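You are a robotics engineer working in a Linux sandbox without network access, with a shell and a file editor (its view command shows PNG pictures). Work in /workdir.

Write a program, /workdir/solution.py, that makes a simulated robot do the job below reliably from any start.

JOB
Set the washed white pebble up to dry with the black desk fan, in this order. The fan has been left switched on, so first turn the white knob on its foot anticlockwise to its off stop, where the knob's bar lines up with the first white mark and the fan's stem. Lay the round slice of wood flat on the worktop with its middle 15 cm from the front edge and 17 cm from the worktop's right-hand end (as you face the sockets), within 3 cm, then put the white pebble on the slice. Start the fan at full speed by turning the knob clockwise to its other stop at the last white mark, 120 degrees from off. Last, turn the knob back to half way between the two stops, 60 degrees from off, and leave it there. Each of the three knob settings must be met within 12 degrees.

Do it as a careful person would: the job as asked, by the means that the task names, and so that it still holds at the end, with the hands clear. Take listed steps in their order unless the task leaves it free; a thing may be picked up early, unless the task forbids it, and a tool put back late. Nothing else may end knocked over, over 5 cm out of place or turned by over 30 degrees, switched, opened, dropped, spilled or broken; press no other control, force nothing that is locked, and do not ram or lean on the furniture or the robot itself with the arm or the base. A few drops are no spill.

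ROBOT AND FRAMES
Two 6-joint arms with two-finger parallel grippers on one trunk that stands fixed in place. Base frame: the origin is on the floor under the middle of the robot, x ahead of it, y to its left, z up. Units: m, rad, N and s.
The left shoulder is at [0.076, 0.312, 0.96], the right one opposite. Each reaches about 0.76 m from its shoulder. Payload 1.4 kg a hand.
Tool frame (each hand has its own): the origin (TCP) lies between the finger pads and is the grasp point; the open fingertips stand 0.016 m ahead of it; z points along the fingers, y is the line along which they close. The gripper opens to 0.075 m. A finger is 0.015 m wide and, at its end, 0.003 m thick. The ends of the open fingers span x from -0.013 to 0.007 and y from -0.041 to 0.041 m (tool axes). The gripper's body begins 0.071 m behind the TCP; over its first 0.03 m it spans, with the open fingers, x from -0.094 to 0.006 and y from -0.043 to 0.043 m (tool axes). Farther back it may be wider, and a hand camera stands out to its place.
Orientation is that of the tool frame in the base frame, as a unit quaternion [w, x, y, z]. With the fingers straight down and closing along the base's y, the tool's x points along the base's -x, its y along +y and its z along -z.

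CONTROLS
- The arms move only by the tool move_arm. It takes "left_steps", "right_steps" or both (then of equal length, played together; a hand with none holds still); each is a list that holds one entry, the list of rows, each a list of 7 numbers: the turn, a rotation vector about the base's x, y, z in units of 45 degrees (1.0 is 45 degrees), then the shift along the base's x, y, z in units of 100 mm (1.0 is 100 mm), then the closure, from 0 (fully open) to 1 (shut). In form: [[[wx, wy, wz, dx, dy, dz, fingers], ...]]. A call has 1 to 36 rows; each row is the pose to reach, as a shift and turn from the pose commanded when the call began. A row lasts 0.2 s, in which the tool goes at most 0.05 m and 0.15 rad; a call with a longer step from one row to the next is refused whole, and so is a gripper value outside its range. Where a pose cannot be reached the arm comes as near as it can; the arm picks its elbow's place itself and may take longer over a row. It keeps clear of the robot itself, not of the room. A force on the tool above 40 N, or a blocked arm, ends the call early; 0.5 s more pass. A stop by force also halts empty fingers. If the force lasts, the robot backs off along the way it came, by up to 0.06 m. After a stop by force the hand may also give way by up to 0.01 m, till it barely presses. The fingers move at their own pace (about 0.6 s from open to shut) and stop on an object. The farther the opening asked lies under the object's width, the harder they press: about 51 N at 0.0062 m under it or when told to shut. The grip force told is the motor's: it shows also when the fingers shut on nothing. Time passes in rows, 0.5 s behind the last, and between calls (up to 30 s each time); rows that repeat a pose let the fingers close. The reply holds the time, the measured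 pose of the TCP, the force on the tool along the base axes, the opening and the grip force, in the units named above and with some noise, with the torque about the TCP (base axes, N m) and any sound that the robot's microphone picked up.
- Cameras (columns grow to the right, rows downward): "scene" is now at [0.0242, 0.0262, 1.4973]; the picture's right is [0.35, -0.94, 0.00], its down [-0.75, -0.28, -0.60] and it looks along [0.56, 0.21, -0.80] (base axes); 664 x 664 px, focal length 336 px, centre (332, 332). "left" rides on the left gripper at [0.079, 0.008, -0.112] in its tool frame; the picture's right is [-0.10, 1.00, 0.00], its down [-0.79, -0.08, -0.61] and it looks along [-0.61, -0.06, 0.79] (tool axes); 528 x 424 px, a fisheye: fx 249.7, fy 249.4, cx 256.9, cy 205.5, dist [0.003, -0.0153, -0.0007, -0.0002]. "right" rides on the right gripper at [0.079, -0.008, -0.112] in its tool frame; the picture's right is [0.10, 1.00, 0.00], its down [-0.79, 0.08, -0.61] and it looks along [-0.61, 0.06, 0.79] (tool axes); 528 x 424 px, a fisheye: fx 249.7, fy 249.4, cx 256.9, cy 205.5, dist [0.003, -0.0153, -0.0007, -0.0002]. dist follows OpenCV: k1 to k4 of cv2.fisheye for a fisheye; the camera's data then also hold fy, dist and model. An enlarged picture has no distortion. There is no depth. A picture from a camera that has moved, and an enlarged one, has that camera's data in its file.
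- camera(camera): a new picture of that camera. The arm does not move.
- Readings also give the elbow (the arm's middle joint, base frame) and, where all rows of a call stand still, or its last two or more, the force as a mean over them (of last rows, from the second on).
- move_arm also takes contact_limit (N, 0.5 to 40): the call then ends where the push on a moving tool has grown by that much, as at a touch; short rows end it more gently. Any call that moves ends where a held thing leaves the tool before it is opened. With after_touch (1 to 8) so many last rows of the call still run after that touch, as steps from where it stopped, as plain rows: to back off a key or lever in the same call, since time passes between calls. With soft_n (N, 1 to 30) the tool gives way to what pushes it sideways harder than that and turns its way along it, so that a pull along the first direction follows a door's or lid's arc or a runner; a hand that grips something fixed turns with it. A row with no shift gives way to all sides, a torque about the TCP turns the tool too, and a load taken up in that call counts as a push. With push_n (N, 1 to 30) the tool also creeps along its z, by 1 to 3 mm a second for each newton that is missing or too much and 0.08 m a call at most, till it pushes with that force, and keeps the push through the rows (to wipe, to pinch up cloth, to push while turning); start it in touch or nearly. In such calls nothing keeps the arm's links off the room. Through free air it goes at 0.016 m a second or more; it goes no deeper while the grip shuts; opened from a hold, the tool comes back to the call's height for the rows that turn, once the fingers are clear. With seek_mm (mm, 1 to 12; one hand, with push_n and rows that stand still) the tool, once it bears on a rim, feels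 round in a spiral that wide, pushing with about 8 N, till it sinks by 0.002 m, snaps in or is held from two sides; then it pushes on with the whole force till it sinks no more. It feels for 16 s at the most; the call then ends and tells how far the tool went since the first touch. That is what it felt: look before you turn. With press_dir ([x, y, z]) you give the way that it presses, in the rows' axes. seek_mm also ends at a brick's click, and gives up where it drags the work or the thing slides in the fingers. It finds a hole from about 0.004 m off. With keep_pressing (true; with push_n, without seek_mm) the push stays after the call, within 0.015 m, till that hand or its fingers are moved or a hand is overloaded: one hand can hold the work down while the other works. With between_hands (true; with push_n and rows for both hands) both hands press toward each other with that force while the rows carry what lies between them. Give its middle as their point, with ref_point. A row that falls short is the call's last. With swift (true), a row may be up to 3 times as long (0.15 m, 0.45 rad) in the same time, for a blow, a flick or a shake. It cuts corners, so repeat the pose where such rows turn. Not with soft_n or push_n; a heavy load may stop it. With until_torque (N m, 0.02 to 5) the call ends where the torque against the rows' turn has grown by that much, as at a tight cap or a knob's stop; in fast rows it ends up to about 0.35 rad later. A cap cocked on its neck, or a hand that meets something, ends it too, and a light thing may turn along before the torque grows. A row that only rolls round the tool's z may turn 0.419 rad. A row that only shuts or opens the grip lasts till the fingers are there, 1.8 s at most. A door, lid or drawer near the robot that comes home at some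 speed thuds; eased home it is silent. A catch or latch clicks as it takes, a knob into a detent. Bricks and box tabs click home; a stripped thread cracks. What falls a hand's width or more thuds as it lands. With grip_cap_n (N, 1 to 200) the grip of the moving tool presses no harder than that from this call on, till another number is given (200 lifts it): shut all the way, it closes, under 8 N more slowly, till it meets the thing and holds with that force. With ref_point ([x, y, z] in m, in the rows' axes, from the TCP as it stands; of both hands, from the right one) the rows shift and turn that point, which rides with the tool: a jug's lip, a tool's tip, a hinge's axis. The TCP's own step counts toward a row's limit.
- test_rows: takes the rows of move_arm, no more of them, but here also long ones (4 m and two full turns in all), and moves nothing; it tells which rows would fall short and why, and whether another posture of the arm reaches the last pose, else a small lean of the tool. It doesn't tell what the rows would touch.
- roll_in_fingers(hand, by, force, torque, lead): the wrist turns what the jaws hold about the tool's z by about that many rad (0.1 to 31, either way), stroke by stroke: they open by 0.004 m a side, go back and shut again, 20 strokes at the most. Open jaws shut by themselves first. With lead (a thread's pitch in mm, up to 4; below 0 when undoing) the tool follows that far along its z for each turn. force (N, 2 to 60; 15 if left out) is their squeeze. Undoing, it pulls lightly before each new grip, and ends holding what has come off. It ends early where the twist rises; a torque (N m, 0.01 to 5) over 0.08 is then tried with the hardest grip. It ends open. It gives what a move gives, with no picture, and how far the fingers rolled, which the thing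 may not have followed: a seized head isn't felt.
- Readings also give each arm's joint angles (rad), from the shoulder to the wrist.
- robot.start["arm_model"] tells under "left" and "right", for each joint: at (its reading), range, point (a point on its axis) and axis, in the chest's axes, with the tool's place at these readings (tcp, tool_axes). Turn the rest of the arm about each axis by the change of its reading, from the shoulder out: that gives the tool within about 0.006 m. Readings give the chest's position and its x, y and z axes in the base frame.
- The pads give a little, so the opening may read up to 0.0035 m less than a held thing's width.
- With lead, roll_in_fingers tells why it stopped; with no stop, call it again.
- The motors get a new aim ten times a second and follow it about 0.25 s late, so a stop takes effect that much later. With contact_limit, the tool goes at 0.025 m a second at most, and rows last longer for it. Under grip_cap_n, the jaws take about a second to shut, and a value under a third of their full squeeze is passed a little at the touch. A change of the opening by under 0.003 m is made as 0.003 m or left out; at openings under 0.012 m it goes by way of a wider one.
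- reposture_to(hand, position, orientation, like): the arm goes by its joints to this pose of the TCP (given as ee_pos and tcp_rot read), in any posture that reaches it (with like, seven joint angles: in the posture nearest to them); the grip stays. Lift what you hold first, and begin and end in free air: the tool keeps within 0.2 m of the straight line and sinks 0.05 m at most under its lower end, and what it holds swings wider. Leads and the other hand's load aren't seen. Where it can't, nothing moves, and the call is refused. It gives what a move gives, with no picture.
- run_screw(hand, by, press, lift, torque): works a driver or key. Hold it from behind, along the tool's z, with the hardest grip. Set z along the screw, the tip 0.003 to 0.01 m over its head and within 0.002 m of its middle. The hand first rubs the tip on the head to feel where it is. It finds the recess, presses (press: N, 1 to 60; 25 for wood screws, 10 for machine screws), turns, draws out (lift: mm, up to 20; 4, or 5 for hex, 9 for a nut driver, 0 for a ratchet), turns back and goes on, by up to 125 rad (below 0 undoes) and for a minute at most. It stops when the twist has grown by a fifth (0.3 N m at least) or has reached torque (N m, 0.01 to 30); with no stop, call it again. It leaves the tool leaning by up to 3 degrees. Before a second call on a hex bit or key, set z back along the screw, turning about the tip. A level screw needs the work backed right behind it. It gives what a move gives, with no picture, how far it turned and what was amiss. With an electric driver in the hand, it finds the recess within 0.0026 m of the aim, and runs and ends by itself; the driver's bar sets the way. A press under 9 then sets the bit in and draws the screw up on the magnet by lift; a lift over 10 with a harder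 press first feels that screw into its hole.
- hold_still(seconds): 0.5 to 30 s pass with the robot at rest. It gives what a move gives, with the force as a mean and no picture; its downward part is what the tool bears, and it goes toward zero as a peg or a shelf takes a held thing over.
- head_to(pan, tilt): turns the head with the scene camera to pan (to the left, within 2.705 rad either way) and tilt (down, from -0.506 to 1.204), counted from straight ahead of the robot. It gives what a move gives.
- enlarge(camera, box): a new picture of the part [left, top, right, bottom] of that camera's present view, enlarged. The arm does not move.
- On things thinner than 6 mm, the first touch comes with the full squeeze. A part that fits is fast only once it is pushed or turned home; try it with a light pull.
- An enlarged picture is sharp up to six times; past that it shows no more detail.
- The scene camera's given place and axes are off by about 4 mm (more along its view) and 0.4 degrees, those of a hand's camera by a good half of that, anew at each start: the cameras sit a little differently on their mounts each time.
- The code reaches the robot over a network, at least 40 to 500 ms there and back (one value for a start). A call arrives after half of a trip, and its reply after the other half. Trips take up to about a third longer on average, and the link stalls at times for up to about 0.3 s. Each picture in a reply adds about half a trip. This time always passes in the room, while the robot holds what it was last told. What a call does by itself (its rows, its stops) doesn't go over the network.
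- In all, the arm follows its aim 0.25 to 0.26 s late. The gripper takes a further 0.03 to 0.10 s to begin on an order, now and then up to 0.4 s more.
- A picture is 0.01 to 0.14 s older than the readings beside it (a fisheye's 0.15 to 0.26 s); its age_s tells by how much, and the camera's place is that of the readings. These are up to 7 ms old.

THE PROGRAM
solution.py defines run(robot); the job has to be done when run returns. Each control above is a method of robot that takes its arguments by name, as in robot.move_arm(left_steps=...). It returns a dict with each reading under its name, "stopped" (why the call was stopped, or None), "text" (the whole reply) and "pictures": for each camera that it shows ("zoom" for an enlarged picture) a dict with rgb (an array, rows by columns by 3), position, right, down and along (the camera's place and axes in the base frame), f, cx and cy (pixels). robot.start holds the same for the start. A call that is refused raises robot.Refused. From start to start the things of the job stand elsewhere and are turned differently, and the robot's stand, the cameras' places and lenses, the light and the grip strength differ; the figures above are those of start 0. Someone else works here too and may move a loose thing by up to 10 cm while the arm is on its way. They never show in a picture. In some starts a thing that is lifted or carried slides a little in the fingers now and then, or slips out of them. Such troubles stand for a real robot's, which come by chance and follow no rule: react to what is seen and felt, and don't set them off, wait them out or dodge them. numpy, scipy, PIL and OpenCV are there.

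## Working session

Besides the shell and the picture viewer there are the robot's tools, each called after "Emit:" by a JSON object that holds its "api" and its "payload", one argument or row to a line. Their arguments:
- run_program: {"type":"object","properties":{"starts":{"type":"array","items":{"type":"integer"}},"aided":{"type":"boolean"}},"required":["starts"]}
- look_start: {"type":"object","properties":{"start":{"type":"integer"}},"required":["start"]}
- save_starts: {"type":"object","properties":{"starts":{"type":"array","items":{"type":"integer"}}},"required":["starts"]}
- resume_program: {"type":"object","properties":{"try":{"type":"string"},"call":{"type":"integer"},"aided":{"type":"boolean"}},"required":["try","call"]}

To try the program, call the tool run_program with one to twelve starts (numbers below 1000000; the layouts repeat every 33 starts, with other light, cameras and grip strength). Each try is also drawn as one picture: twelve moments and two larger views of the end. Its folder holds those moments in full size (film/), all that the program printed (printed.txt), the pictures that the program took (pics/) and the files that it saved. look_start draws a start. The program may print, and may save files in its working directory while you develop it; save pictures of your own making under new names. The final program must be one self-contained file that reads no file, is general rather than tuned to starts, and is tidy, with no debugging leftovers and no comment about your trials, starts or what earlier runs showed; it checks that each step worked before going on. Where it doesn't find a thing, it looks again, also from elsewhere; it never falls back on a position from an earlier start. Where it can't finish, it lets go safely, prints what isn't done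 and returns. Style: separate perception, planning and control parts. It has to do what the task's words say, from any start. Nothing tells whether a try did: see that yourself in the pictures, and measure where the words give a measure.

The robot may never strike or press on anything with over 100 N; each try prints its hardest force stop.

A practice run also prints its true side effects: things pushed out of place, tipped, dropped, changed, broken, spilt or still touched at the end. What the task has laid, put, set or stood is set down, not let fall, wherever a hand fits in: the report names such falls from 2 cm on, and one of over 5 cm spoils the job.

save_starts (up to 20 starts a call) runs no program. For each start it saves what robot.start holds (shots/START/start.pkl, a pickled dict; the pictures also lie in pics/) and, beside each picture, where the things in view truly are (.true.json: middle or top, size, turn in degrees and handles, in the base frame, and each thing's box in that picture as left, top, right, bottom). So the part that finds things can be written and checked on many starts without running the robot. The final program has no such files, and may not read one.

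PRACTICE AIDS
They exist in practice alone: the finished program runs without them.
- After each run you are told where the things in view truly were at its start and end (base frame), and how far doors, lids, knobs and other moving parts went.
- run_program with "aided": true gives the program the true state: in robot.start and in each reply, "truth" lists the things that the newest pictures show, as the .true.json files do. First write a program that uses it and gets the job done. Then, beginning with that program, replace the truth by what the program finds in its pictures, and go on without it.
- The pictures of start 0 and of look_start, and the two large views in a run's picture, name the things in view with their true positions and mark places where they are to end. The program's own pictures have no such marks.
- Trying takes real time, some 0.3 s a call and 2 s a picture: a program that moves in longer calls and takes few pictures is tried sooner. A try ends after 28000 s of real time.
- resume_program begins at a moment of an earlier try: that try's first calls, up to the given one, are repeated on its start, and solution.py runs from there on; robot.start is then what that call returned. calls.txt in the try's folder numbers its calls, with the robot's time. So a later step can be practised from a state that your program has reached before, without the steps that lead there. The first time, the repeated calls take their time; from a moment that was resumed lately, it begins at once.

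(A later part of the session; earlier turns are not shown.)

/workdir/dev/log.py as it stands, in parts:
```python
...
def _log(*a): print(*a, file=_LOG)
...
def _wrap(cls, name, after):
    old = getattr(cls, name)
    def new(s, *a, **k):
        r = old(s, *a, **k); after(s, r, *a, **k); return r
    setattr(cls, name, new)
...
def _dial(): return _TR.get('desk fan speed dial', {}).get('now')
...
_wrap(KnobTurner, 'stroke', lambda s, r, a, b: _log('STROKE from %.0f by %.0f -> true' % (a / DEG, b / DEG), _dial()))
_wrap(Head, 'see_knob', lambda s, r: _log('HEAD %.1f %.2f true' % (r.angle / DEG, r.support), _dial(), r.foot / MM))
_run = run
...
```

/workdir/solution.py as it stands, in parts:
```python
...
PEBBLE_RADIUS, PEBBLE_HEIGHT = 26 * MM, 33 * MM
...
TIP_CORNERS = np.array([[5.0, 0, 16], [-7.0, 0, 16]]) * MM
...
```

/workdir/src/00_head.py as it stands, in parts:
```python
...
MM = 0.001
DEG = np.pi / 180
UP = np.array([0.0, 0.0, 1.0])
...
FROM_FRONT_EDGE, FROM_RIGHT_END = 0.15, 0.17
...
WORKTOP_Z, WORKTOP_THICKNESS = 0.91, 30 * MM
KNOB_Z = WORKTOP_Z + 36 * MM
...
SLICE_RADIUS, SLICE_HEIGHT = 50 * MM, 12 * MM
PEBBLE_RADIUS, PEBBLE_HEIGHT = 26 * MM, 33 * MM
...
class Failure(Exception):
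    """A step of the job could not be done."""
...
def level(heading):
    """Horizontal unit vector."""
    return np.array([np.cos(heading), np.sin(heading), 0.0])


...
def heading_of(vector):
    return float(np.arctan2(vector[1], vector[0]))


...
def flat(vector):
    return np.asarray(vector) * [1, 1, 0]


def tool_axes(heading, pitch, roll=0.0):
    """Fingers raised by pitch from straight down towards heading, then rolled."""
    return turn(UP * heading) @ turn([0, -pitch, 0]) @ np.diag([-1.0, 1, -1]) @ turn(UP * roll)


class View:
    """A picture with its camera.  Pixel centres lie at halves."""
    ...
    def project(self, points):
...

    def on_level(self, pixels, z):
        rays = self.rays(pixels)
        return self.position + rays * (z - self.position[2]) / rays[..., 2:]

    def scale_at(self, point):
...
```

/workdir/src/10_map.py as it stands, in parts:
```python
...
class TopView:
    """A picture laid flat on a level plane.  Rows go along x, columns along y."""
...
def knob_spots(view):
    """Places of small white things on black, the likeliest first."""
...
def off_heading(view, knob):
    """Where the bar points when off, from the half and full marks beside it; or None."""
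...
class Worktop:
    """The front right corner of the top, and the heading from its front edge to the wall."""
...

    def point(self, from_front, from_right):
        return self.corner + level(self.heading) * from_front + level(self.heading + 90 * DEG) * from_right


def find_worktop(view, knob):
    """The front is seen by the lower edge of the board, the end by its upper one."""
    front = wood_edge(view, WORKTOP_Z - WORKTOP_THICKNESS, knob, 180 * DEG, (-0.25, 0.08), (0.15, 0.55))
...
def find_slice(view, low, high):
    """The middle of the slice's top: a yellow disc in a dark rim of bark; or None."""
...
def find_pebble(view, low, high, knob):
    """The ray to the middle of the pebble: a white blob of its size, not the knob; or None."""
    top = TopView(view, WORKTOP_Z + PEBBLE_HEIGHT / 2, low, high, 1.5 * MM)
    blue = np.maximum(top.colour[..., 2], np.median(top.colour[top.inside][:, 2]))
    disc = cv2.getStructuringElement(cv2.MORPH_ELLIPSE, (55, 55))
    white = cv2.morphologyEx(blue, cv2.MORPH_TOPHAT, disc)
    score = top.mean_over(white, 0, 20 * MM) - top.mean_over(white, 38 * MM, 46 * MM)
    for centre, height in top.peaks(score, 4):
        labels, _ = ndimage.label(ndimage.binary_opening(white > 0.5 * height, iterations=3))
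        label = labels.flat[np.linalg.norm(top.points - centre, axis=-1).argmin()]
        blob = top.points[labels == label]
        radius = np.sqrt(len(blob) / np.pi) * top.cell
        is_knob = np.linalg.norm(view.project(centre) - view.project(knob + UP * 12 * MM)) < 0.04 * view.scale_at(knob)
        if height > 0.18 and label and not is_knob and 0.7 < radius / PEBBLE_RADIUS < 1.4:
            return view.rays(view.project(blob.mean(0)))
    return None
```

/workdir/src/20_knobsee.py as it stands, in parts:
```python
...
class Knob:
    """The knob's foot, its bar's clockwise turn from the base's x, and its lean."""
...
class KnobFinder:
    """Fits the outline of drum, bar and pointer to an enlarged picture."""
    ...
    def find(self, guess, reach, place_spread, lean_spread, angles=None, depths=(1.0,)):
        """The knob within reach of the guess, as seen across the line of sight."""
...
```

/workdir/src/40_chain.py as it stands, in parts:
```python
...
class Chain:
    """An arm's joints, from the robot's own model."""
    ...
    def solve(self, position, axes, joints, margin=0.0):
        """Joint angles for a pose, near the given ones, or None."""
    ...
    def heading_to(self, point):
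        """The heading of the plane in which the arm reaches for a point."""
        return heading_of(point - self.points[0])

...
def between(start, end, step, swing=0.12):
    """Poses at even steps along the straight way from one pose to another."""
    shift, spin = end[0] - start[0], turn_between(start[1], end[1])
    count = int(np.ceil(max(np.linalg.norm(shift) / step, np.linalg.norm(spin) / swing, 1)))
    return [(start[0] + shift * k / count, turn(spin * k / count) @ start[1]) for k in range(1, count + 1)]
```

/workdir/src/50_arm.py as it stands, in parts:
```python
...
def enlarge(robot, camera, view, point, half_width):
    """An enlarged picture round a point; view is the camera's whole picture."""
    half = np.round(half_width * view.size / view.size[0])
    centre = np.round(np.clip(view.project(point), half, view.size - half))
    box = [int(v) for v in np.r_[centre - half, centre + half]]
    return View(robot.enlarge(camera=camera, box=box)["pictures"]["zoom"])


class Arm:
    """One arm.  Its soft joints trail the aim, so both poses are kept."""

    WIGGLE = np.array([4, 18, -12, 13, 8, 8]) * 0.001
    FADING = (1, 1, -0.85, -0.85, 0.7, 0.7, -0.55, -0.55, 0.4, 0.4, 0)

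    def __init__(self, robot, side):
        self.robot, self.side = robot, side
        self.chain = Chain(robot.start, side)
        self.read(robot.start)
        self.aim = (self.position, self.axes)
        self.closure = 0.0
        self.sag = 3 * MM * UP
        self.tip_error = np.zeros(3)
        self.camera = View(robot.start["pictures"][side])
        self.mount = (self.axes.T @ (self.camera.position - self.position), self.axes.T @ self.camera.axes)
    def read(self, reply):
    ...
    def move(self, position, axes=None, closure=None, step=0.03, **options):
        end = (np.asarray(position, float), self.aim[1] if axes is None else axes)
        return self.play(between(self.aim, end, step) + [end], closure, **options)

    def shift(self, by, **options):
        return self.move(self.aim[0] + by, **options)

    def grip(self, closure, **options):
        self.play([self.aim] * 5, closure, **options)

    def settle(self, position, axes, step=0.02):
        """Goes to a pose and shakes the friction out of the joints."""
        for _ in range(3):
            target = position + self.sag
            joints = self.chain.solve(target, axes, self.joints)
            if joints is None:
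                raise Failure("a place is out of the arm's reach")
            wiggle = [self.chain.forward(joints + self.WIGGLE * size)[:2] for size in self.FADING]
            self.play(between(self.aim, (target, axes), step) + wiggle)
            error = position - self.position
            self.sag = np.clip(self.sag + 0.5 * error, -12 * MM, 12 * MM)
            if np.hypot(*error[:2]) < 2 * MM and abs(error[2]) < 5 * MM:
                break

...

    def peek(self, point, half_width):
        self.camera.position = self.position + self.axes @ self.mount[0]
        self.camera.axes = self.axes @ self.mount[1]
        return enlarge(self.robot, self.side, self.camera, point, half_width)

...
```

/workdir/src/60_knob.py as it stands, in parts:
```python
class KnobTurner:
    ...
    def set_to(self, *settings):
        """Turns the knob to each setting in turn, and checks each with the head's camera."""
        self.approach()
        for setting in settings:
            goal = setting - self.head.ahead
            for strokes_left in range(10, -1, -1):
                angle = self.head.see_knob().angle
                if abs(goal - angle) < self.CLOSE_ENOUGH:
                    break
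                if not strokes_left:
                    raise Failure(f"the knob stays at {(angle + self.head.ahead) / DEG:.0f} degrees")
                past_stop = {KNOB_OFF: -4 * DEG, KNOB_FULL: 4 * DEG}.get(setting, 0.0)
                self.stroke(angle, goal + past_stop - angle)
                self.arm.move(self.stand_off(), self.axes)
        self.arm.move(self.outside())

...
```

View /workdir/start0/pics/000_scene.png

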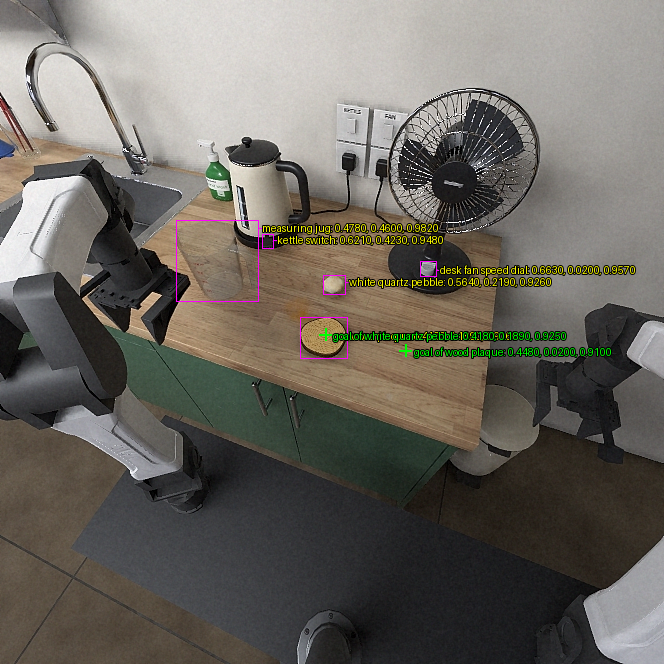

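```bash
cd /workdir && cat dev/base.py dev/t4.py dev/show.py dev/sheet.py dev/ks.sh dev/reach.py && python -c "
import json
d=json.load(open('shots/0/pics/000_scene.true.json'))
for t in (d if isinstance(d,list) else d.get('things',d)): print(t)
" ; ls shots/0 shots/0/pics runs/014_start1
```

```text
import pickle,glob,sys,re,json,time
sys.path.insert(0,'/workdir')
exec(''.join(open(f).read() for f in sorted(glob.glob('/workdir/src/*.py'))))
from dev.sheet import sheet
np.set_printoptions(precision=1,suppress=True,linewidth=200)
def truth(p): return {t['name']:t for t in p['truth']} if p.get('truth') else {}
def headknob(pattern='runs/01[1-9]*'):
    out=[]
    for d in sorted(glob.glob(pattern)):
        last=None
        for i,p in enumerate(pickle.load(open(d+'/shots.pkl','rb'))):
            if p['cam']=='scene' and p['f']>2000 and 'desk fan speed dial' in truth(p):
                t=truth(p)['desk fan speed dial']
                if last is None or abs(last-t['now'])>3: out.append((d[5:],i,p,t))
                last=t['now']
    return out
exec(open('dev/base.py').read())
items=[]
for i in range(33):
    s=pickle.load(open(f'shots/{i}/start.pkl','rb')); T={t['name']:t for t in json.load(open(f'shots/{i}/pics/000_scene.true.json'))['things']}
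    items.append((i,s['pictures']['scene'],T))
for d in ['012_start0','014_start1','013_start2','014_start3','013_start4','014_start18']:
    p=pickle.load(open(f'runs/{d}/shots.pkl','rb'))[5]; items.append((d,p,truth(p)))
f=lambda a,b:'None' if a is None else str(np.round((a-b)[:2]/MM).astype(int))
for n,p,T in items:
    v=View(p); K=np.array(T['desk fan speed dial']['pivot']); t=time.time()
    ks=knob_spots(v); w=find_worktop(v,K); lo,hi=K+(-0.42,-0.22,0),K+(0.08,0.45,0)
    s=find_slice(v,lo,hi); r=find_pebble(v,lo,hi,K)
    pb=None if r is None else v.position+r*(0.9265-v.position[2])/r[2]
    print(n,'knob',f(ks[0],K) if ks else None,'top',w and (f(w.corner,K+(-0.365,-0.17,0)),round(w.heading/DEG,1)),'slice',f(s,T['wood plaque']['centre']) if 'wood plaque' in T else ('hid',s),'peb',f(pb,T['white quartz pebble']['centre']) if 'white quartz pebble' in T else ('hid',pb),round(time.time()-t,1))
for n,i,p,t in headknob('runs/01[2-4]*'):
    if t['now']==85:
        v=View(p); k=KnobFinder(v).find(Knob(np.array(t['pivot']),0.,np.zeros(2)),15*MM,[40*MM]*3,0.3*DEG); h=off_heading(v,k); print(h and round(h/DEG,1),end=' ')
import sys,pickle
sys.path.insert(0,'/workdir')
from dev.sheet import sheet
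S=pickle.load(open(sys.argv[1]+'/shots.pkl','rb'))
ids=[int(a) for a in sys.argv[2:]]
sheet([(i,S[i]['rgb']) for i in ids],'view/a.jpg',cols=min(3,len(ids)),size=480 if len(ids)>2 else 664)
import sys,pickle
from PIL import Image,ImageDraw
def sheet(imgs,out,cols=3,size=None):
    w=size or max(i.shape[1] for _,i in imgs); h=max(int(i.shape[0]*w/i.shape[1]) if size else i.shape[0] for _,i in imgs)
    rows=(len(imgs)+cols-1)//cols
    im=Image.new('RGB',(cols*w,rows*h))
    for j,(n,i) in enumerate(imgs):
        a=Image.fromarray(i)
        if size: a=a.resize((w,int(i.shape[0]*w/i.shape[1])),Image.LANCZOS)
        ImageDraw.Draw(a).text((4,4),str(n),fill=(255,0,0),font_size=18)
        im.paste(a,(w*(j%cols),h*(j//cols)))
    im.save(out,quality=90)
if __name__=='__main__':
    S=pickle.load(open(sys.argv[1]+'/shots.pkl','rb'))
    names=sys.argv[2:] or list(S)
    sheet([(n,list(S[n]['pictures'].values())[0]['rgb']) for n in names],'view/a.jpg',cols=3,size=560)
for d in runs/$1_*; do echo -n "$d: "; grep "^TIP\|^STROKE\|stopped\|reach" $d/log.txt | sed 's/STROKE from //; s/ -> true /→/; s/ by /:/' | cut -c1-100 | tr '\n' '|'; echo; done
import sys; sys.path.insert(0,'dev')
from lib0 import *
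s=pickle.load(open('shots/0/start.pkl','rb')); K=Kin(s,'right')
S=pickle.load(open('runs/004_start0/shots.pkl','rb'))
print(K.fk(np.array([0.031, 0.29, 1.651, 0.187, 1.129, -1.499]))[0], np.array([0.62,-0.24,1.08])+np.array([-11.2,-11.4,-30.4])/1000)
for kn in ([0.713,-0.03],[0.713,-0.13],[0.663,0.02],[0.663,-0.18]):
  print(kn)
  for pitch in (55,60,65,70,75):
    row=[]
    for az in (-10,0,10,20,30,40):
        R=toolR(az,pitch,90); q=K.ik(np.array([*kn,0.963])+[0.01,0,0]-R[:,2]*0.015,R,[0.3,0.8,1.2,0.3,1.57,1.5])
        row.append('  --  ' if q is None else f'{q[2]:.2f}/{q[4]:.2f}/{q[5]:.2f}')
    print('  ',pitch,row)
{'name': 'desk fan speed dial', 'centre': [0.663, 0.02, 0.957], 'handles': [[0.663, 0.02, 0.956]], 'moves': 'turns', 'axis': [0.0, 0.0, -1.0], 'pivot': [0.663, 0.02, 0.946], 'now': 85.0, 'shut_open': [0.0, 120.0], 'box': [420, 261, 436, 276]}
{'name': 'wood plaque', 'centre': [0.418, 0.189, 0.916], 'size': [0.1, 0.1, 0.012], 'yaw': 130.0, 'tilt': 0, 'foot_top_z': [0.91, 0.922], 'box': [300, 317, 347, 358]}
{'name': 'spot before the fan', 'top': [0.448, 0.02, 0.91], 'size': [0.2, 0.2], 'yaw': 0.0}
{'name': 'white quartz pebble', 'centre': [0.564, 0.219, 0.926], 'size': [0.053, 0.051, 0.033], 'yaw': 96.0, 'tilt': 0, 'foot_top_z': [0.91, 0.943], 'box': [323, 275, 345, 294]}
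{'name': 'measuring jug', 'centre': [0.478, 0.46, 0.982], 'size': [0.173, 0.12, 0.145], 'yaw': -90.0, 'tilt': 0, 'foot_top_z': [0.91, 1.055], 'handles': [[0.478, 0.38, 0.99]], 'box': [176, 220, 258, 301]}
{'name': 'kettle switch', 'centre': [0.621, 0.423, 0.948], 'handles': [[0.617, 0.42, 0.952]], 'moves': 'turns', 'axis': [0.5, -0.87, 0.0], 'pivot': [0.655, 0.442, 0.948], 'now': 0.0, 'shut_open': [0.0, 14.0], 'box': [262, 234, 273, 248]}
runs/014_start1:
calls.txt
film
film.png
log.txt
pics
printed.txt
shots.pkl
solution.py

shots/0:
pics
start.pkl

shots/0/pics:
000_left.json
000_left.png
000_left.true.json
000_right.json
000_right.png
000_right.true.json
000_scene.json
000_scene.png
000_scene.true.json
```

```bash
cd /workdir && cat > dev/t5.py <<'E'
exec(open('dev/base.py').read())
s=pickle.load(open('shots/0/start.pkl','rb'))
C={k:Chain(s,k) for k in ('left','right')}
print(C['right'].limits.T, C['right'].points[0])
c=C['right']
for pitch in (10,20,30,37,42,46):
    for z in (0.925,1.0):
        ok=[]
        for r in np.arange(0.2,0.85,0.01):
            q=c.solve(flat(c.points[0])+level(0.5)*r+UP*z,tool_axes(0.5,pitch*DEG),np.array([0.5,0.6,1.4,1.0,1.57,0.]),0.05)
            if q is not None: ok.append((r,q))
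        print(pitch,z,'%.2f..%.2f'%(ok[0][0],ok[-1][0]),np.round(ok[0][1],2).tolist(),np.round(ok[-1][1],2).tolist())
for i in range(33):
    T={t['name']:t for t in json.load(open(f'shots/{i}/pics/000_scene.true.json'))['things']}
    s=pickle.load(open(f'shots/{i}/start.pkl','rb'))
    K=np.array(T['desk fan speed dial']['pivot']); o=[]
    for n in ('wood plaque','white quartz pebble'):
        if n in T:
            p=np.array(T[n]['centre']); o.append('%s R %.2f L %.2f'%(np.round((p-K)[:2]*1000).astype(int),np.hypot(*(p-C['right'].points[0])[:2]),np.hypot(*(p-C['left'].points[0])[:2])))
    print(i,K[:2].round(2).tolist(),o,np.round(s['left_ee_pos'],2).tolist(),np.round(s['right_ee_pos'],2).tolist())
E
python dev/t5.py
```

```text
[[-2.6 -1.5  0.2 -1.5  0.  -2.1]
 [ 3.   2.1  3.1  1.5  3.1  2.1]] [ 0.1 -0.3  0.9]
10 0.925 0.20..0.48 [0.5, -0.25, 2.25, 0.97, 1.57, -0.0] [0.5, 0.96, 0.62, 1.39, 1.57, -0.0]
10 1.0 0.20..0.42 [0.5, -0.26, 1.96, 1.27, 1.57, -0.0] [0.5, 0.65, 0.86, 1.46, 1.57, -0.0]
20 0.925 0.20..0.53 [0.5, -0.43, 2.38, 0.85, 1.57, -0.0] [0.5, 1.04, 0.49, 1.27, 1.57, -0.0]
20 1.0 0.20..0.49 [0.5, -0.43, 2.08, 1.14, 1.57, -0.0] [0.5, 0.88, 0.47, 1.44, 1.57, -0.0]
30 0.925 0.20..0.57 [0.5, -0.62, 2.51, 0.73, 1.57, -0.0] [0.5, 0.99, 0.62, 1.01, 1.57, -0.0]
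30 1.0 0.20..0.54 [0.5, -0.6, 2.2, 1.01, 1.57, -0.0] [0.5, 0.94, 0.41, 1.27, 1.57, -0.0]
37 0.925 0.20..0.61 [0.5, -0.76, 2.6, 0.65, 1.57, -0.0] [0.5, 1.12, 0.42, 0.96, 1.57, -0.0]
37 1.0 0.20..0.57 [0.5, -0.72, 2.29, 0.93, 1.57, -0.0] [0.5, 0.9, 0.54, 1.06, 1.57, -0.0]
42 0.925 0.20..0.63 [0.5, -0.86, 2.67, 0.6, 1.57, -0.0] [0.5, 1.1, 0.5, 0.81, 1.57, -0.0]
42 1.0 0.20..0.60 [0.5, -0.81, 2.36, 0.86, 1.57, -0.0] [0.5, 1.01, 0.35, 1.04, 1.57, -0.0]
46 0.925 0.20..0.65 [0.5, -0.95, 2.72, 0.56, 1.57, -0.0] [0.5, 1.16, 0.41, 0.76, 1.57, -0.0]
46 1.0 0.20..0.61 [0.5, -0.88, 2.41, 0.81, 1.57, -0.0] [0.5, 0.9, 0.61, 0.83, 1.57, -0.0]
0 [0.66, 0.02] ['[-245  169] R 0.61 L 0.37', '[-99 199] R 0.72 L 0.51'] [0.24, 0.46, 1.03] [0.4, -0.3, 0.88]
1 [0.71, -0.13] ['[-220  244] R 0.60 L 0.47', '[-107  216] R 0.67 L 0.59'] [0.3, 0.25, 0.88] [0.3, -0.25, 0.88]
2 [0.71, -0.13] ['[-218  228] R 0.59 L 0.48', '[-109  225] R 0.67 L 0.58'] [0.3, 0.3, 0.89] [0.3, -0.25, 0.88]
3 [0.66, -0.18] ['[-262  258] R 0.51 L 0.41', '[-110  197] R 0.59 L 0.57'] [0.24, 0.46, 1.04] [0.38, -0.41, 0.89]
4 [0.71, -0.13] ['[-306  192] R 0.50 L 0.42', '[-121  174] R 0.63 L 0.59'] [0.3, 0.24, 0.89] [0.3, -0.25, 0.88]
5 [0.66, -0.03] ['[-253  261] R 0.64 L 0.36', '[-129  208] R 0.67 L 0.49'] [0.24, 0.46, 1.03] [0.4, -0.3, 0.88]
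6 [0.71, -0.13] ['[-196  166] R 0.57 L 0.53', '[-89 213] R 0.68 L 0.60'] [0.3, 0.25, 0.89] [0.3, -0.24, 0.88]
7 [0.71, -0.13] ['[-248  115] R 0.50 L 0.51', '[-113  189] R 0.65 L 0.59'] [0.3, 0.25, 0.88] [0.3, -0.25, 0.88]
8 [0.71, -0.13] ['[-276  172] R 0.51 L 0.46', '[-128  156] R 0.62 L 0.59'] [0.3, 0.24, 0.89] [0.3, -0.24, 0.89]
9 [0.71, -0.13] ['[-225  178] R 0.55 L 0.50', '[-93 185] R 0.66 L 0.61'] [0.3, 0.24, 0.89] [0.3, -0.25, 0.88]
10 [0.66, -0.03] ['[-295  253] R 0.61 L 0.32', '[-97 227] R 0.71 L 0.52'] [0.24, 0.47, 1.03] [0.4, -0.3, 0.89]
11 [0.71, -0.13] ['[-292  143] R 0.48 L 0.46', '[-93 205] R 0.67 L 0.60'] [0.3, 0.25, 0.89] [0.3, -0.25, 0.88]
12 [0.71, -0.13] ['[-270   89] R 0.46 L 0.51', '[-111  151] R 0.63 L 0.61'] [0.3, 0.25, 0.88] [0.3, -0.25, 0.88]
13 [0.66, -0.03] ['[-271  173] R 0.55 L 0.37', '[-127  244] R 0.70 L 0.48'] [0.24, 0.46, 1.03] [0.4, -0.3, 0.88]
14 [0.66, -0.03] ['[-243  163] R 0.56 L 0.40', '[-115  161] R 0.65 L 0.52'] [0.24, 0.46, 1.03] [0.4, -0.3, 0.88]
15 [0.66, -0.08] ['[-258  248] R 0.58 L 0.37', '[-85 199] R 0.67 L 0.55'] [0.24, 0.46, 1.03] [0.38, -0.41, 0.89]
16 [0.66, -0.08] ['[-278  224] R 0.55 L 0.36', '[-122  168] R 0.62 L 0.53'] [0.24, 0.46, 1.04] [0.38, -0.41, 0.88]
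17 [0.66, -0.03] ['[-168  273] R 0.70 L 0.44', '[-113  150] R 0.65 L 0.52'] [0.24, 0.46, 1.03] [0.4, -0.3, 0.88]
18 [0.71, -0.03] ['[-268   77] R 0.52 L 0.46', '[-128  194] R 0.70 L 0.54'] [0.3, 0.25, 0.88] [0.4, -0.3, 0.88]
19 [0.66, -0.08] ['[-313  267] R 0.57 L 0.31', '[-120  166] R 0.62 L 0.53'] [0.24, 0.46, 1.03] [0.38, -0.41, 0.88]
20 [0.71, -0.13] ['[-261   87] R 0.47 L 0.52', '[-102  203] R 0.67 L 0.60'] [0.3, 0.24, 0.88] [0.3, -0.24, 0.88]
21 [0.71, -0.13] ['[-280  141] R 0.49 L 0.47', '[-93 211] R 0.68 L 0.60'] [0.3, 0.24, 0.88] [0.3, -0.24, 0.88]
22 [0.71, -0.13] ['[-244  153] R 0.52 L 0.49', '[-124  174] R 0.63 L 0.59'] [0.3, 0.25, 0.88] [0.3, -0.25, 0.88]
23 [0.71, -0.13] ['[-211  212] R 0.58 L 0.49', '[-94 182] R 0.66 L 0.61'] [0.3, 0.25, 0.88] [0.3, -0.25, 0.88]
24 [0.66, -0.08] ['[-259  153] R 0.51 L 0.41', '[-118  164] R 0.62 L 0.53'] [0.24, 0.46, 1.04] [0.38, -0.41, 0.88]
25 [0.66, -0.08] ['[-285  160] R 0.50 L 0.39', '[-102  224] R 0.67 L 0.52'] [0.24, 0.46, 1.03] [0.38, -0.41, 0.88]
26 [0.71, -0.13] ['[-248  143] R 0.51 L 0.50', '[-109  193] R 0.65 L 0.59'] [0.3, 0.25, 0.89] [0.3, -0.24, 0.88]
27 [0.66, -0.03] ['[-235   78] R 0.51 L 0.45', '[-109  218] R 0.69 L 0.51'] [0.24, 0.46, 1.03] [0.4, -0.3, 0.88]
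28 [0.66, -0.08] ['[-233  257] R 0.60 L 0.39', '[-102  196] R 0.65 L 0.53'] [0.24, 0.46, 1.03] [0.38, -0.41, 0.88]
29 [0.66, -0.18] ['[-201  152] R 0.49 L 0.52', '[-90 153] R 0.58 L 0.61'] [0.24, 0.46, 1.03] [0.38, -0.41, 0.89]
30 [0.66, -0.08] ['[-243  266] R 0.60 L 0.38', '[-126  239] R 0.66 L 0.50'] [0.24, 0.46, 1.03] [0.38, -0.41, 0.88]
31 [0.66, -0.03] ['[-236  144] R 0.55 L 0.41', '[-92 188] R 0.69 L 0.53'] [0.24, 0.46, 1.03] [0.4, -0.3, 0.88]
32 [0.66, -0.13] ['[-248  164] R 0.49 L 0.44', '[-84 182] R 0.63 L 0.58'] [0.24, 0.46, 1.03] [0.38, -0.41, 0.88]
```

```bash
cd /workdir && python - <<'E'
import re
p='src/10_map.py'; s=open(p).read()
s=s.replace('''    def point(self, from_front, from_right):
        return self.corner + level(self.heading) * from_front + level(self.heading + 90 * DEG) * from_right
''','''    def point(self, from_front, from_right):
        return self.corner + level(self.heading) * from_front + level(self.heading + 90 * DEG) * from_right

    def from_right(self, point):
        return (point - self.corner) @ level(self.heading + 90 * DEG)
''')
s=s.replace('''    """The ray to the middle of the pebble: a white blob of its size, not the knob; or None."""
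    top = TopView(view, WORKTOP_Z + PEBBLE_HEIGHT / 2, low, high, 1.5 * MM)''','''    """The middle of the pebble, were it on the bare top: a white blob of its size, not the knob; or None."""
    top = TopView(view, WORKTOP_Z + PEBBLE_HEIGHT / 2, low, high, 1.5 * MM)''')
s=s.replace("            return view.rays(view.project(blob.mean(0)))\n","            return blob.mean(0)\n")
open(p,'w').write(s)
E
cat > src/44_reach.py <<'E'
class Reach:
    """How an arm holds its hand over the worktop: fingers slanting forward, jaws level.

    The hand points along the arm, but is turned where that would put the wrist
    beyond the bare stretch of worktop before the fan.
    """

    PITCHES = np.array([37, 42, 46, 49]) * DEG
    WRIST_BEHIND, BARE_WIDTH = 0.16, 0.41

    def __init__(self, chain, worktop, pitch):
        self.chain, self.worktop, self.pitch = chain, worktop, pitch

    def axes_at(self, point):
        beyond = self.worktop.from_right(point) - self.BARE_WIDTH
        clear = self.worktop.heading + np.arcsin(np.clip(beyond / self.WRIST_BEHIND, -1, 0.6))
        return tool_axes(max(self.chain.heading_to(point), clear), self.pitch)

    def gate(self):
        """The pose over the front edge by which the hand comes and goes."""
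        point = self.worktop.point(0.0, self.BARE_WIDTH - 0.14) + UP * 0.11
        return point, tool_axes(self.chain.heading_to(point), self.pitch)

    def ease(self, points):
        """The least bend of the elbow at the points; 0 where one is out of reach."""
        bends = []
        for point in points:
            joints = np.array([self.chain.heading_to(point), 0.7, 1.0, 0.9, 1.57, 0.0])
            joints = self.chain.solve(point, self.axes_at(point), joints)
            bends.append(0.0 if joints is None else joints[2])
        return min(bends)


def plan_reach(chains, worktop, places):
    """The steepest hand with which one of the arms reaches all the places with ease, or at all."""
    points = [flat(place) + UP * (WORKTOP_Z + 0.06) for place in places]
    for pitch in Reach.PITCHES:
        best = max((Reach(chain, worktop, pitch) for chain in chains), key=lambda reach: reach.ease(points))
        if best.ease(points) > 0.5:
            return best
    return best if best.ease(points) > 0 else None


def way_round(start, end, obstacle, clearance):
    """Waypoints from start to end that keep a clearance from an obstacle."""
    along = flat(end - start)
    share = flat(obstacle - start) @ along / (along @ along)
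    aside = flat(start + share * along - obstacle)
    if not 0 < share < 1 or np.linalg.norm(aside) > clearance:
        return [end]
    return [flat(obstacle) + level(heading_of(aside)) * 1.1 * clearance + UP * end[2], end]


E
cat > src/55_head.py <<'E'
class Head:
    """The scene camera, which finds the things and checks each step."""

    GAZES = ((0.0, 0.8), (0.3, 0.85), (-0.3, 0.85), (0.0, 1.0))

    def __init__(self, robot):
        self.robot, self.gaze, self.view = robot, None, None
        self.knob, self.ahead = self.search("the knob with its marks", self.spot_knob)
        self.worktop = self.search("the worktop's corner", lambda: find_worktop(self.overview(), self.knob.foot))
        self.goal = self.worktop.point(FROM_FRONT_EDGE, FROM_RIGHT_END)

    def search(self, what, find):
        """Looks for something, with the head turned another way each time it is not found."""
        for gaze in self.GAZES:
            if gaze != self.gaze:
                self.robot.head_to(pan=gaze[0], tilt=gaze[1])
                self.gaze, self.view = gaze, View(self.robot.camera(camera="scene")["pictures"]["scene"])
            found = find()
            if found is not None:
                return found
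        raise Failure(f"{what} is not to be seen")

    def overview(self):
        return enlarge(self.robot, "scene", self.view, self.knob.foot + (-0.17, 0.1, -0.036), 170)

    def fit_knob(self, foot, reach):
        """The knob near a place, or None; and the picture of it."""
        view = enlarge(self.robot, "scene", self.view, foot, 30)
        knob = KnobFinder(view).find(Knob(foot, 0.0, np.zeros(2)), reach, [40 * MM] * 3, 0.3 * DEG)
        return (knob if knob.support > 0.7 else None), view

    def spot_knob(self):
        for spot in knob_spots(self.view):
            knob, view = self.fit_knob(spot, 25 * MM)
            ahead = knob and off_heading(view, knob)
            if ahead is not None:
                return replace(knob, foot=view.slid_to(knob.foot, KNOB_Z)), ahead
        return None

    def see_knob(self):
        """The knob's angle, clockwise from the base's x."""
        knob = self.search("the knob", lambda: self.fit_knob(self.knob.foot, 15 * MM)[0])
        self.knob = replace(knob, foot=self.view.slid_to(knob.foot, KNOB_Z))
        return knob.angle

    def see_things(self):
        """The middles of the slice's top and of the pebble."""
        return self.search("the slice or the pebble", self.spot_things)

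    def spot_things(self):
        view, low, high = self.overview(), self.goal - (0.2, 0.22, 0), self.goal + (0.3, 0.45, 0)
        wood, pebble = find_slice(view, low, high), find_pebble(view, low, high, self.knob.foot)
        if wood is None or pebble is None:
            return None
        raised = view.slid_to(pebble, pebble[2] + SLICE_HEIGHT)
        return wood, (raised if distance(raised, wood) < SLICE_RADIUS else pebble)


E
python - <<'E'
p='/workdir/src/00_head.py'; s=open(p).read()
s=s.replace('''    def on_level(self, pixels, z):
        rays = self.rays(pixels)
        return self.position + rays * (z - self.position[2]) / rays[..., 2:]
''','''    def slid_to(self, point, z):
        """Where the line of sight to a point meets a level."""
        sight = point - self.position
        return self.position + sight * (z - self.position[2]) / sight[2]
''')
s=s.replace('''def tool_axes(heading''','''def distance(first, second):
    """How far apart two points are, seen from above."""
    return float(np.linalg.norm(flat(first - second)))


def tool_axes(heading''')
open(p,'w').write(s)
p='/workdir/src/60_knob.py'; s=open(p).read()
s=s.replace("angle = self.head.see_knob().angle","angle = self.head.see_knob()")
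open(p,'w').write(s)
p='/workdir/src/50_arm.py'; s=open(p).read()
s=s.replace('''    FADING = (1, 1, -0.85, -0.85, 0.7, 0.7, -0.55, -0.55, 0.4, 0.4, 0)
''','''    FADING = (1, 1, -0.85, -0.85, 0.7, 0.7, -0.55, -0.55, 0.4, 0.4, 0)
    PARKS = {"left": ((0.26, 0.47, 1.05), tool_axes(40 * DEG, 25 * DEG)),
             "right": ((0.45, -0.36, 1.12), tool_axes(-25 * DEG, 65 * DEG))}
''')
s=s.replace('''    def settle(self''','''    def park(self):
        """Lifts the hand over the worktop's level and takes it out of the head's view."""
        low_by = WORKTOP_Z + 0.065 - self.position[2]
        if low_by > 0:
            self.shift(UP * low_by)
        self.move(*self.PARKS[self.side])

    def settle(self''')
open(p,'w').write(s)
E
grep -n on_level src/*.py
cat > dev/t6.py <<'E'
exec(open('dev/base.py').read())
for i in range(33):
    T={t['name']:t for t in json.load(open(f'shots/{i}/pics/000_scene.true.json'))['things']}
    s=pickle.load(open(f'shots/{i}/start.pkl','rb'))
    K=np.array(T['desk fan speed dial']['pivot']); W=Worktop(K+(-0.365,-0.17,-0.036),0.); G=W.point(.15,.17); o=[]
    A=[Arm(type('R',(),{'start':s}),k) for k in ('left','right')]
    def chk(a,poses,q):
        m=9
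        for p0,p1 in zip(poses,poses[1:]):
            for p in between((np.array(p0[0]),p0[1]),(np.array(p1[0]),p1[1]),0.03):
                q2=a.chain.solve(*p,q)
                if q2 is None: return -1,q
                q=q2; m=min(m,(q-a.chain.limits[:,0]).min(),(a.chain.limits[:,1]-q).min())
        return m,q
    Q={}
    for a in A:
        m,Q[a.side]=chk(a,[a.aim,(a.position+UP*max(0,0.975-a.position[2]),a.axes),Arm.PARKS[a.side]],a.joints); o.append('%.2f'%m)
    for n in ('wood plaque','white quartz pebble'):
        p=np.array(T[n]['centre']); r=plan_reach([a.chain for a in A],W,[p,G])
        if r is None: o.append('none'); continue
        a=[a for a in A if a.chain is r.chain][0]; h=lambda p:flat(p)+UP*.97
        m,_=chk(a,[Arm.PARKS[a.side],r.gate(),(h(p),r.axes_at(p)),(h(G),r.axes_at(G)),r.gate(),Arm.PARKS[a.side]],Q[a.side])
        o.append('%s p%.0f az%.0f ease %.2f m %.2f'%(a.side[0],r.pitch/DEG,heading_of(r.axes_at(p)[:,2])/DEG,r.ease([h(p),h(G)]),m))
    print(i,o)
E
python dev/t6.py
```

```text
0 ['0.01', '0.15', 'l p37 az-17 ease 1.50 m 0.36', 'l p37 az-9 ease 1.31 m 0.36']
1 ['0.24', '0.24', 'r p42 az44 ease 0.73 m 0.48', 'l p46 az-9 ease 0.78 m 0.36']
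2 ['0.23', '0.24', 'r p42 az42 ease 0.85 m 0.60', 'l p46 az-5 ease 0.78 m 0.36']
3 ['0.02', '0.15', 'r p37 az48 ease 1.32 m 0.77', 'r p37 az33 ease 0.54 m 0.29']
4 ['0.24', '0.23', 'r p37 az46 ease 1.37 m 0.79', 'l p46 az-24 ease 0.78 m 0.36']
5 ['0.01', '0.15', 'l p37 az8 ease 1.32 m 0.36', 'l p37 az-12 ease 1.32 m 0.36']
6 ['0.24', '0.24', 'r p37 az36 ease 0.83 m 0.58', 'l p46 az-10 ease 0.78 m 0.36']
7 ['0.24', '0.24', 'r p37 az35 ease 1.40 m 0.79', 'l p46 az-19 ease 0.78 m 0.36']
8 ['0.24', '0.24', 'r p37 az42 ease 1.32 m 0.79', 'l p46 az-28 ease 0.78 m 0.36']
9 ['0.24', '0.24', 'r p37 az39 ease 0.99 m 0.74', 'l p46 az-20 ease 0.78 m 0.36']
10 ['0.04', '0.15', 'l p37 az5 ease 1.32 m 0.36', 'l p37 az-5 ease 1.26 m 0.36']
11 ['0.24', '0.24', 'r p37 az41 ease 1.50 m 0.79', 'l p46 az-13 ease 0.78 m 0.36']
12 ['0.24', '0.24', 'r p37 az34 ease 1.55 m 0.79', 'l p46 az-27 ease 0.78 m 0.36']
13 ['0.01', '0.15', 'l p37 az-25 ease 1.32 m 0.36', 'l p37 az1 ease 1.32 m 0.36']
14 ['0.01', '0.14', 'l p37 az-25 ease 1.32 m 0.36', 'l p37 az-19 ease 1.27 m 0.36']
15 ['0.01', '0.16', 'l p37 az3 ease 1.07 m 0.36', 'l p37 az-15 ease 1.02 m 0.36']
16 ['0.01', '0.15', 'l p37 az-6 ease 1.07 m 0.36', 'l p37 az-24 ease 1.07 m 0.36']
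17 ['0.01', '0.15', 'l p37 az12 ease 1.32 m 0.36', 'l p37 az-20 ease 1.23 m 0.36']
18 ['0.24', '0.15', 'r p37 az42 ease 1.26 m 0.73', 'l p37 az-15 ease 1.02 m 0.36']
19 ['0.01', '0.16', 'l p37 az10 ease 1.07 m 0.36', 'l p37 az-24 ease 1.07 m 0.36']
20 ['0.24', '0.24', 'r p37 az33 ease 1.55 m 0.79', 'l p46 az-13 ease 0.78 m 0.36']
21 ['0.24', '0.24', 'r p37 az40 ease 1.46 m 0.79', 'l p46 az-10 ease 0.78 m 0.36']
22 ['0.24', '0.24', 'r p37 az38 ease 1.24 m 0.79', 'l p46 az-24 ease 0.78 m 0.36']
23 ['0.24', '0.23', 'r p37 az41 ease 0.58 m 0.33', 'l p46 az-21 ease 0.78 m 0.36']
24 ['0.02', '0.16', 'r p37 az47 ease 1.33 m 0.79', 'l p37 az-24 ease 1.07 m 0.36']
25 ['0.01', '0.15', 'r p37 az50 ease 1.40 m 0.79', 'l p37 az-6 ease 1.07 m 0.36']
26 ['0.24', '0.24', 'r p37 az38 ease 1.30 m 0.79', 'l p46 az-17 ease 0.78 m 0.36']
27 ['0.01', '0.15', 'r p37 az43 ease 1.33 m 0.77', 'l p37 az-8 ease 1.32 m 0.36']
28 ['0.01', '0.14', 'l p37 az6 ease 1.07 m 0.36', 'l p37 az-16 ease 1.07 m 0.36']
29 ['0.01', '0.15', 'r p37 az34 ease 1.46 m 0.77', 'r p37 az28 ease 0.63 m 0.38']
30 ['0.01', '0.16', 'l p37 az9 ease 1.07 m 0.36', 'l p37 az-0 ease 1.07 m 0.36']
31 ['0.01', '0.15', 'l p37 az-27 ease 1.32 m 0.36', 'l p37 az-16 ease 1.17 m 0.36']
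32 ['0.01', '0.15', 'r p37 az43 ease 1.45 m 0.79', 'l p37 az-21 ease 0.67 m 0.36']
```

```bash
cd /workdir && cat > src/70_mover.py <<'E'
class Mover:
    """Slides the slice and carries the pebble, each with the arm that reaches it best."""

    HOVER, CARRY, PRESS = 70 * MM, 30 * MM, 25 * MM
    AS_EXPECTED = 30 * MM

    def __init__(self, arms, head):
        self.arms, self.head = arms, head
        self.arm, self.reach = None, None

    def come_over(self, thing, goal, closure):
        """Brings a hand over a thing; gives its camera's picture."""
        self.reach = plan_reach([arm.chain for arm in self.arms], self.head.worktop, (thing, goal))
        if self.reach is None:
            raise Failure("neither arm reaches that far")
        self.arm = next(arm for arm in self.arms if arm.chain is self.reach.chain)
        self.arm.move(*self.reach.gate(), closure)
        self.arm.settle(*self.pose(thing, self.HOVER), step=0.03)
        return self.arm.picture()

    def pose(self, place, height):
        """The pose with the fingertips at a height over a place of the worktop."""
        axes = self.reach.axes_at(place)
        return flat(place) + UP * (WORKTOP_Z + height - (axes @ TIP_CORNERS[0])[2]), axes

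    def tip(self):
        return self.arm.position + self.arm.axes @ TIP_CORNERS[0]

    def leave(self):
        """Lifts the hand straight off its work and parks the arm."""
        self.arm.move(*self.pose(self.arm.position, self.HOVER), step=0.015)
        self.arm.move(*self.reach.gate())
        self.arm.park()

    def slide(self, wood, goal, pebble):
        """Draws the slice to the goal under a fingertip, round the pebble."""
        view = self.come_over(wood, goal, 1.0)
        seen = find_slice(view, wood - 0.1, wood + 0.1)
        self.seen = seen
        arm = self.arm
        offset = -flat(arm.aim[1] @ TIP_CORNERS[0])
        slack = flat(arm.aim[0] - arm.position)
        arm.move(self.pose(wood + offset, SLICE_HEIGHT - self.PRESS)[0] + slack, step=0.012)
        for place in way_round(wood, goal, pebble, SLICE_RADIUS + PEBBLE_RADIUS + 15 * MM):
            position, axes = self.pose(place, SLICE_HEIGHT - self.PRESS)
            position = position - flat(axes @ TIP_CORNERS[0])
            for _ in range(4):
                arm.move(position, axes, step=0.015)
                left = flat(place - self.tip())
                if np.linalg.norm(left) < 4 * MM:
                    break
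                position = position + left
        arm.picture()
        arm.move(arm.position + UP * 0.02, step=0.015)
        self.leave()

    def carry(self, pebble, goal):
        view = self.come_over(pebble, goal, 0.0)
        self.seen = find_pebble(view, pebble - 0.1, pebble + 0.1, self.head.knob.foot)
        arm = self.arm
        slack = flat(arm.aim[0] - arm.position)
        arm.move(self.pose(pebble, -8 * MM)[0] + slack, step=0.012)
        arm.picture()
        arm.grip(1.0)
        arm.picture()
        floor = arm.position[2]
        arm.move(flat(arm.aim[0]) + UP * (floor + self.CARRY + 12 * MM), step=0.012)
        position, axes = flat(goal) + UP * arm.aim[0][2], self.reach.axes_at(goal)
        arm.move(position, axes, step=0.02)
        arm.settle(flat(goal) + UP * (floor + self.CARRY), axes)
        arm.picture()
        arm.move(flat(arm.aim[0]) + UP * (floor + SLICE_HEIGHT - 15 * MM), step=0.006)
        arm.picture()
        arm.grip(0.0)
        self.leave()


E
python - <<'E'
p='/workdir/src/50_arm.py'; s=open(p).read()
s=s.replace('''    def peek(self''','''    def picture(self):
        return View(self.robot.camera(camera=self.side)["pictures"][self.side])

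    def peek(self''')
open(p,'w').write(s)
p='/workdir/dev/log.py'; s=open(p).read()
s=s.replace('''_wrap(Head, 'see_knob', lambda s, r: _log('HEAD %.1f %.2f true' % (r.angle / DEG, r.support), _dial(), r.foot / MM))''',
'''_wrap(Head, 'see_knob', lambda s, r: _log('HEAD %.1f %.2f true' % ((r + s.ahead) / DEG, s.knob.support), _dial(), s.knob.foot / MM))
def _tp(n): return np.array(_TR[n]['centre']) / MM if n in _TR else None
_wrap(Head, 'see_things', lambda s, r: _log('THINGS', r[0] / MM, r[1] / MM, 'goal', s.goal / MM, 'true', _tp('wood plaque'), _tp('white quartz pebble')))
def _spy_fn(name):
    old = globals()[name]
    def new(*a, **k):
        r = old(*a, **k); _log('SEE', name, None if r is None else np.array(r) / MM, 'true', _tp('wood plaque'), _tp('white quartz pebble')); return r
    globals()[name] = new
for _n in ('find_slice', 'find_pebble'): _spy_fn(_n)
_wrap(Mover, 'come_over', lambda s, r, *a: _log('OVER', s.arm.side, 'pitch %.0f' % (s.reach.pitch / DEG)))''')
open(p,'w').write(s)
E
cat > dev/e7.py <<'E'
def run(robot):
    arms=[Arm(robot,'left'),Arm(robot,'right')]
    for a in arms: a.park()
    H=Head(robot); M=Mover(arms,H)
    w,p=H.see_things()
    M.slide(w,H.goal,p)
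    w,p=H.see_things()
    M.carry(p,w)
    w,p=H.see_things()
E
cat src/*.py dev/e7.py dev/log.py > solution.py; python -m pyflakes solution.py 2>/dev/null | head; python -c "import ast;ast.parse(open('solution.py').read())"
```

```text
(no output)
```

Emit:
{"api": "run_program", "payload": {
  "starts": [0,1],
  "aided": true
}}

```text
start 0: the program ran to its end; ended at 87 s after 42 calls; force stops 0; side effects: none; picture: runs/015_start0/film.png
truly, at the start (base frame, m): desk fan speed dial middle [0.663, 0.02, 0.957], turned to 85.0 degrees (shut 0.0, open 120.0); wood plaque middle [0.418, 0.189, 0.916], turned 130.0 degrees; spot before the fan top [0.448, 0.02, 0.91], turned 0.0 degrees; white quartz pebble middle [0.564, 0.219, 0.926], turned 96.0 degrees; measuring jug middle [0.478, 0.46, 0.982], turned -90.0 degrees; kettle switch middle [0.621, 0.423, 0.948], turned to 0.0 degrees (shut 0.0, open 14.0)
truly, at the end (base frame, m): desk fan speed dial middle [0.663, 0.02, 0.957], turned to 85.0 degrees (shut 0.0, open 120.0); wood plaque middle [0.456, 0.079, 0.916], turned 108.0 degrees; spot before the fan top [0.448, 0.02, 0.91], turned 0.0 degrees; white quartz pebble middle [0.462, 0.083, 0.938], turned 76.0 degrees; measuring jug middle [0.478, 0.46, 0.982], turned -90.0 degrees; kettle switch middle [0.621, 0.423, 0.948], turned to 0.0 degrees (shut 0.0, open 14.0)
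truly, parts that move: desk fan speed dial turns from 0 (shut) to 120 (open) degrees: 85 at the start, 85 to 85 on the way, 85 at the end; kettle switch turns from 0 (shut) to 14 (open) degrees: 0 at the start, 0 to 0 on the way, 0 at the end; desk fan vanes turns from 0 (shut) to 180 (open) degrees: 55.8 at the start, 55.8 to 55.8 on the way, 55.8 at the end; kettle lid turns from 0 (shut) to 82 (open) degrees: -0 at the start, -0 to -0 on the way, -0 at the end; right cupboard door turns from 0 (shut) to 94 (open) degrees: 0 at the start, 0 to 0 on the way, 0 at the end; fan socket switch turns from -7 (shut) to 7 (open) degrees: 7 at the start, 7 to 7 on the way, 7 at the end

start 1: the program ran to its end; ended at 91 s after 41 calls; force stops 0; side effects: none; picture: runs/015_start1/film.png
truly, at the start (base frame, m): desk fan speed dial middle [0.713, -0.13, 0.957], turned to 85.0 degrees (shut 0.0, open 120.0); wood plaque middle [0.493, 0.114, 0.916], turned -169.0 degrees; spot before the fan top [0.498, -0.13, 0.91], turned 0.0 degrees; white quartz pebble middle [0.606, 0.086, 0.926], turned -21.0 degrees; measuring jug middle [0.528, 0.31, 0.982], turned -90.0 degrees; kettle switch middle [0.671, 0.273, 0.948], turned to 0.0 degrees (shut 0.0, open 14.0); left cupboard door middle [0.397, 0.311, 0.51], turned to 0.0 degrees (shut 0.0, open 94.0); right cupboard door middle [0.397, -0.082, 0.51], turned to 0.0 degrees (shut 0.0, open 94.0)
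truly, at the end (base frame, m): desk fan speed dial middle [0.713, -0.13, 0.957], turned to 85.0 degrees (shut 0.0, open 120.0); wood plaque middle [0.443, -0.085, 0.916], turned 146.0 degrees; spot before the fan top [0.498, -0.13, 0.91], turned 0.0 degrees; white quartz pebble middle [0.449, -0.082, 0.938], turned -57.0 degrees; measuring jug middle [0.528, 0.31, 0.982], turned -90.0 degrees; desk fan vanes middle [0.741, -0.13, 1.175], turned to 55.8 degrees (shut 0.0, open 180.0); desk fan middle [0.783, -0.13, 1.109], turned -90.0 degrees
truly, parts that move: desk fan speed dial turns from 0 (shut) to 120 (open) degrees: 85 at the start, 85 to 85 on the way, 85 at the end; kettle switch turns from 0 (shut) to 14 (open) degrees: 0 at the start, 0 to 0 on the way, 0 at the end; left cupboard door turns from 0 (shut) to 94 (open) degrees: 0 at the start, 0 to 0 on the way, 0 at the end; right cupboard door turns from 0 (shut) to 94 (open) degrees: 0 at the start, 0 to 0 on the way, 0 at the end; desk fan vanes turns from 0 (shut) to 180 (open) degrees: 55.8 at the start, 55.8 to 55.8 on the way, 55.8 at the end; kettle lid turns from 0 (shut) to 82 (open) degrees: -0 at the start, -0 to -0 on the way, -0 at the end; fan socket switch turns from -7 (shut) to 7 (open) degrees: 7 at the start, 7 to 7 on the way, 7 at the end
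```

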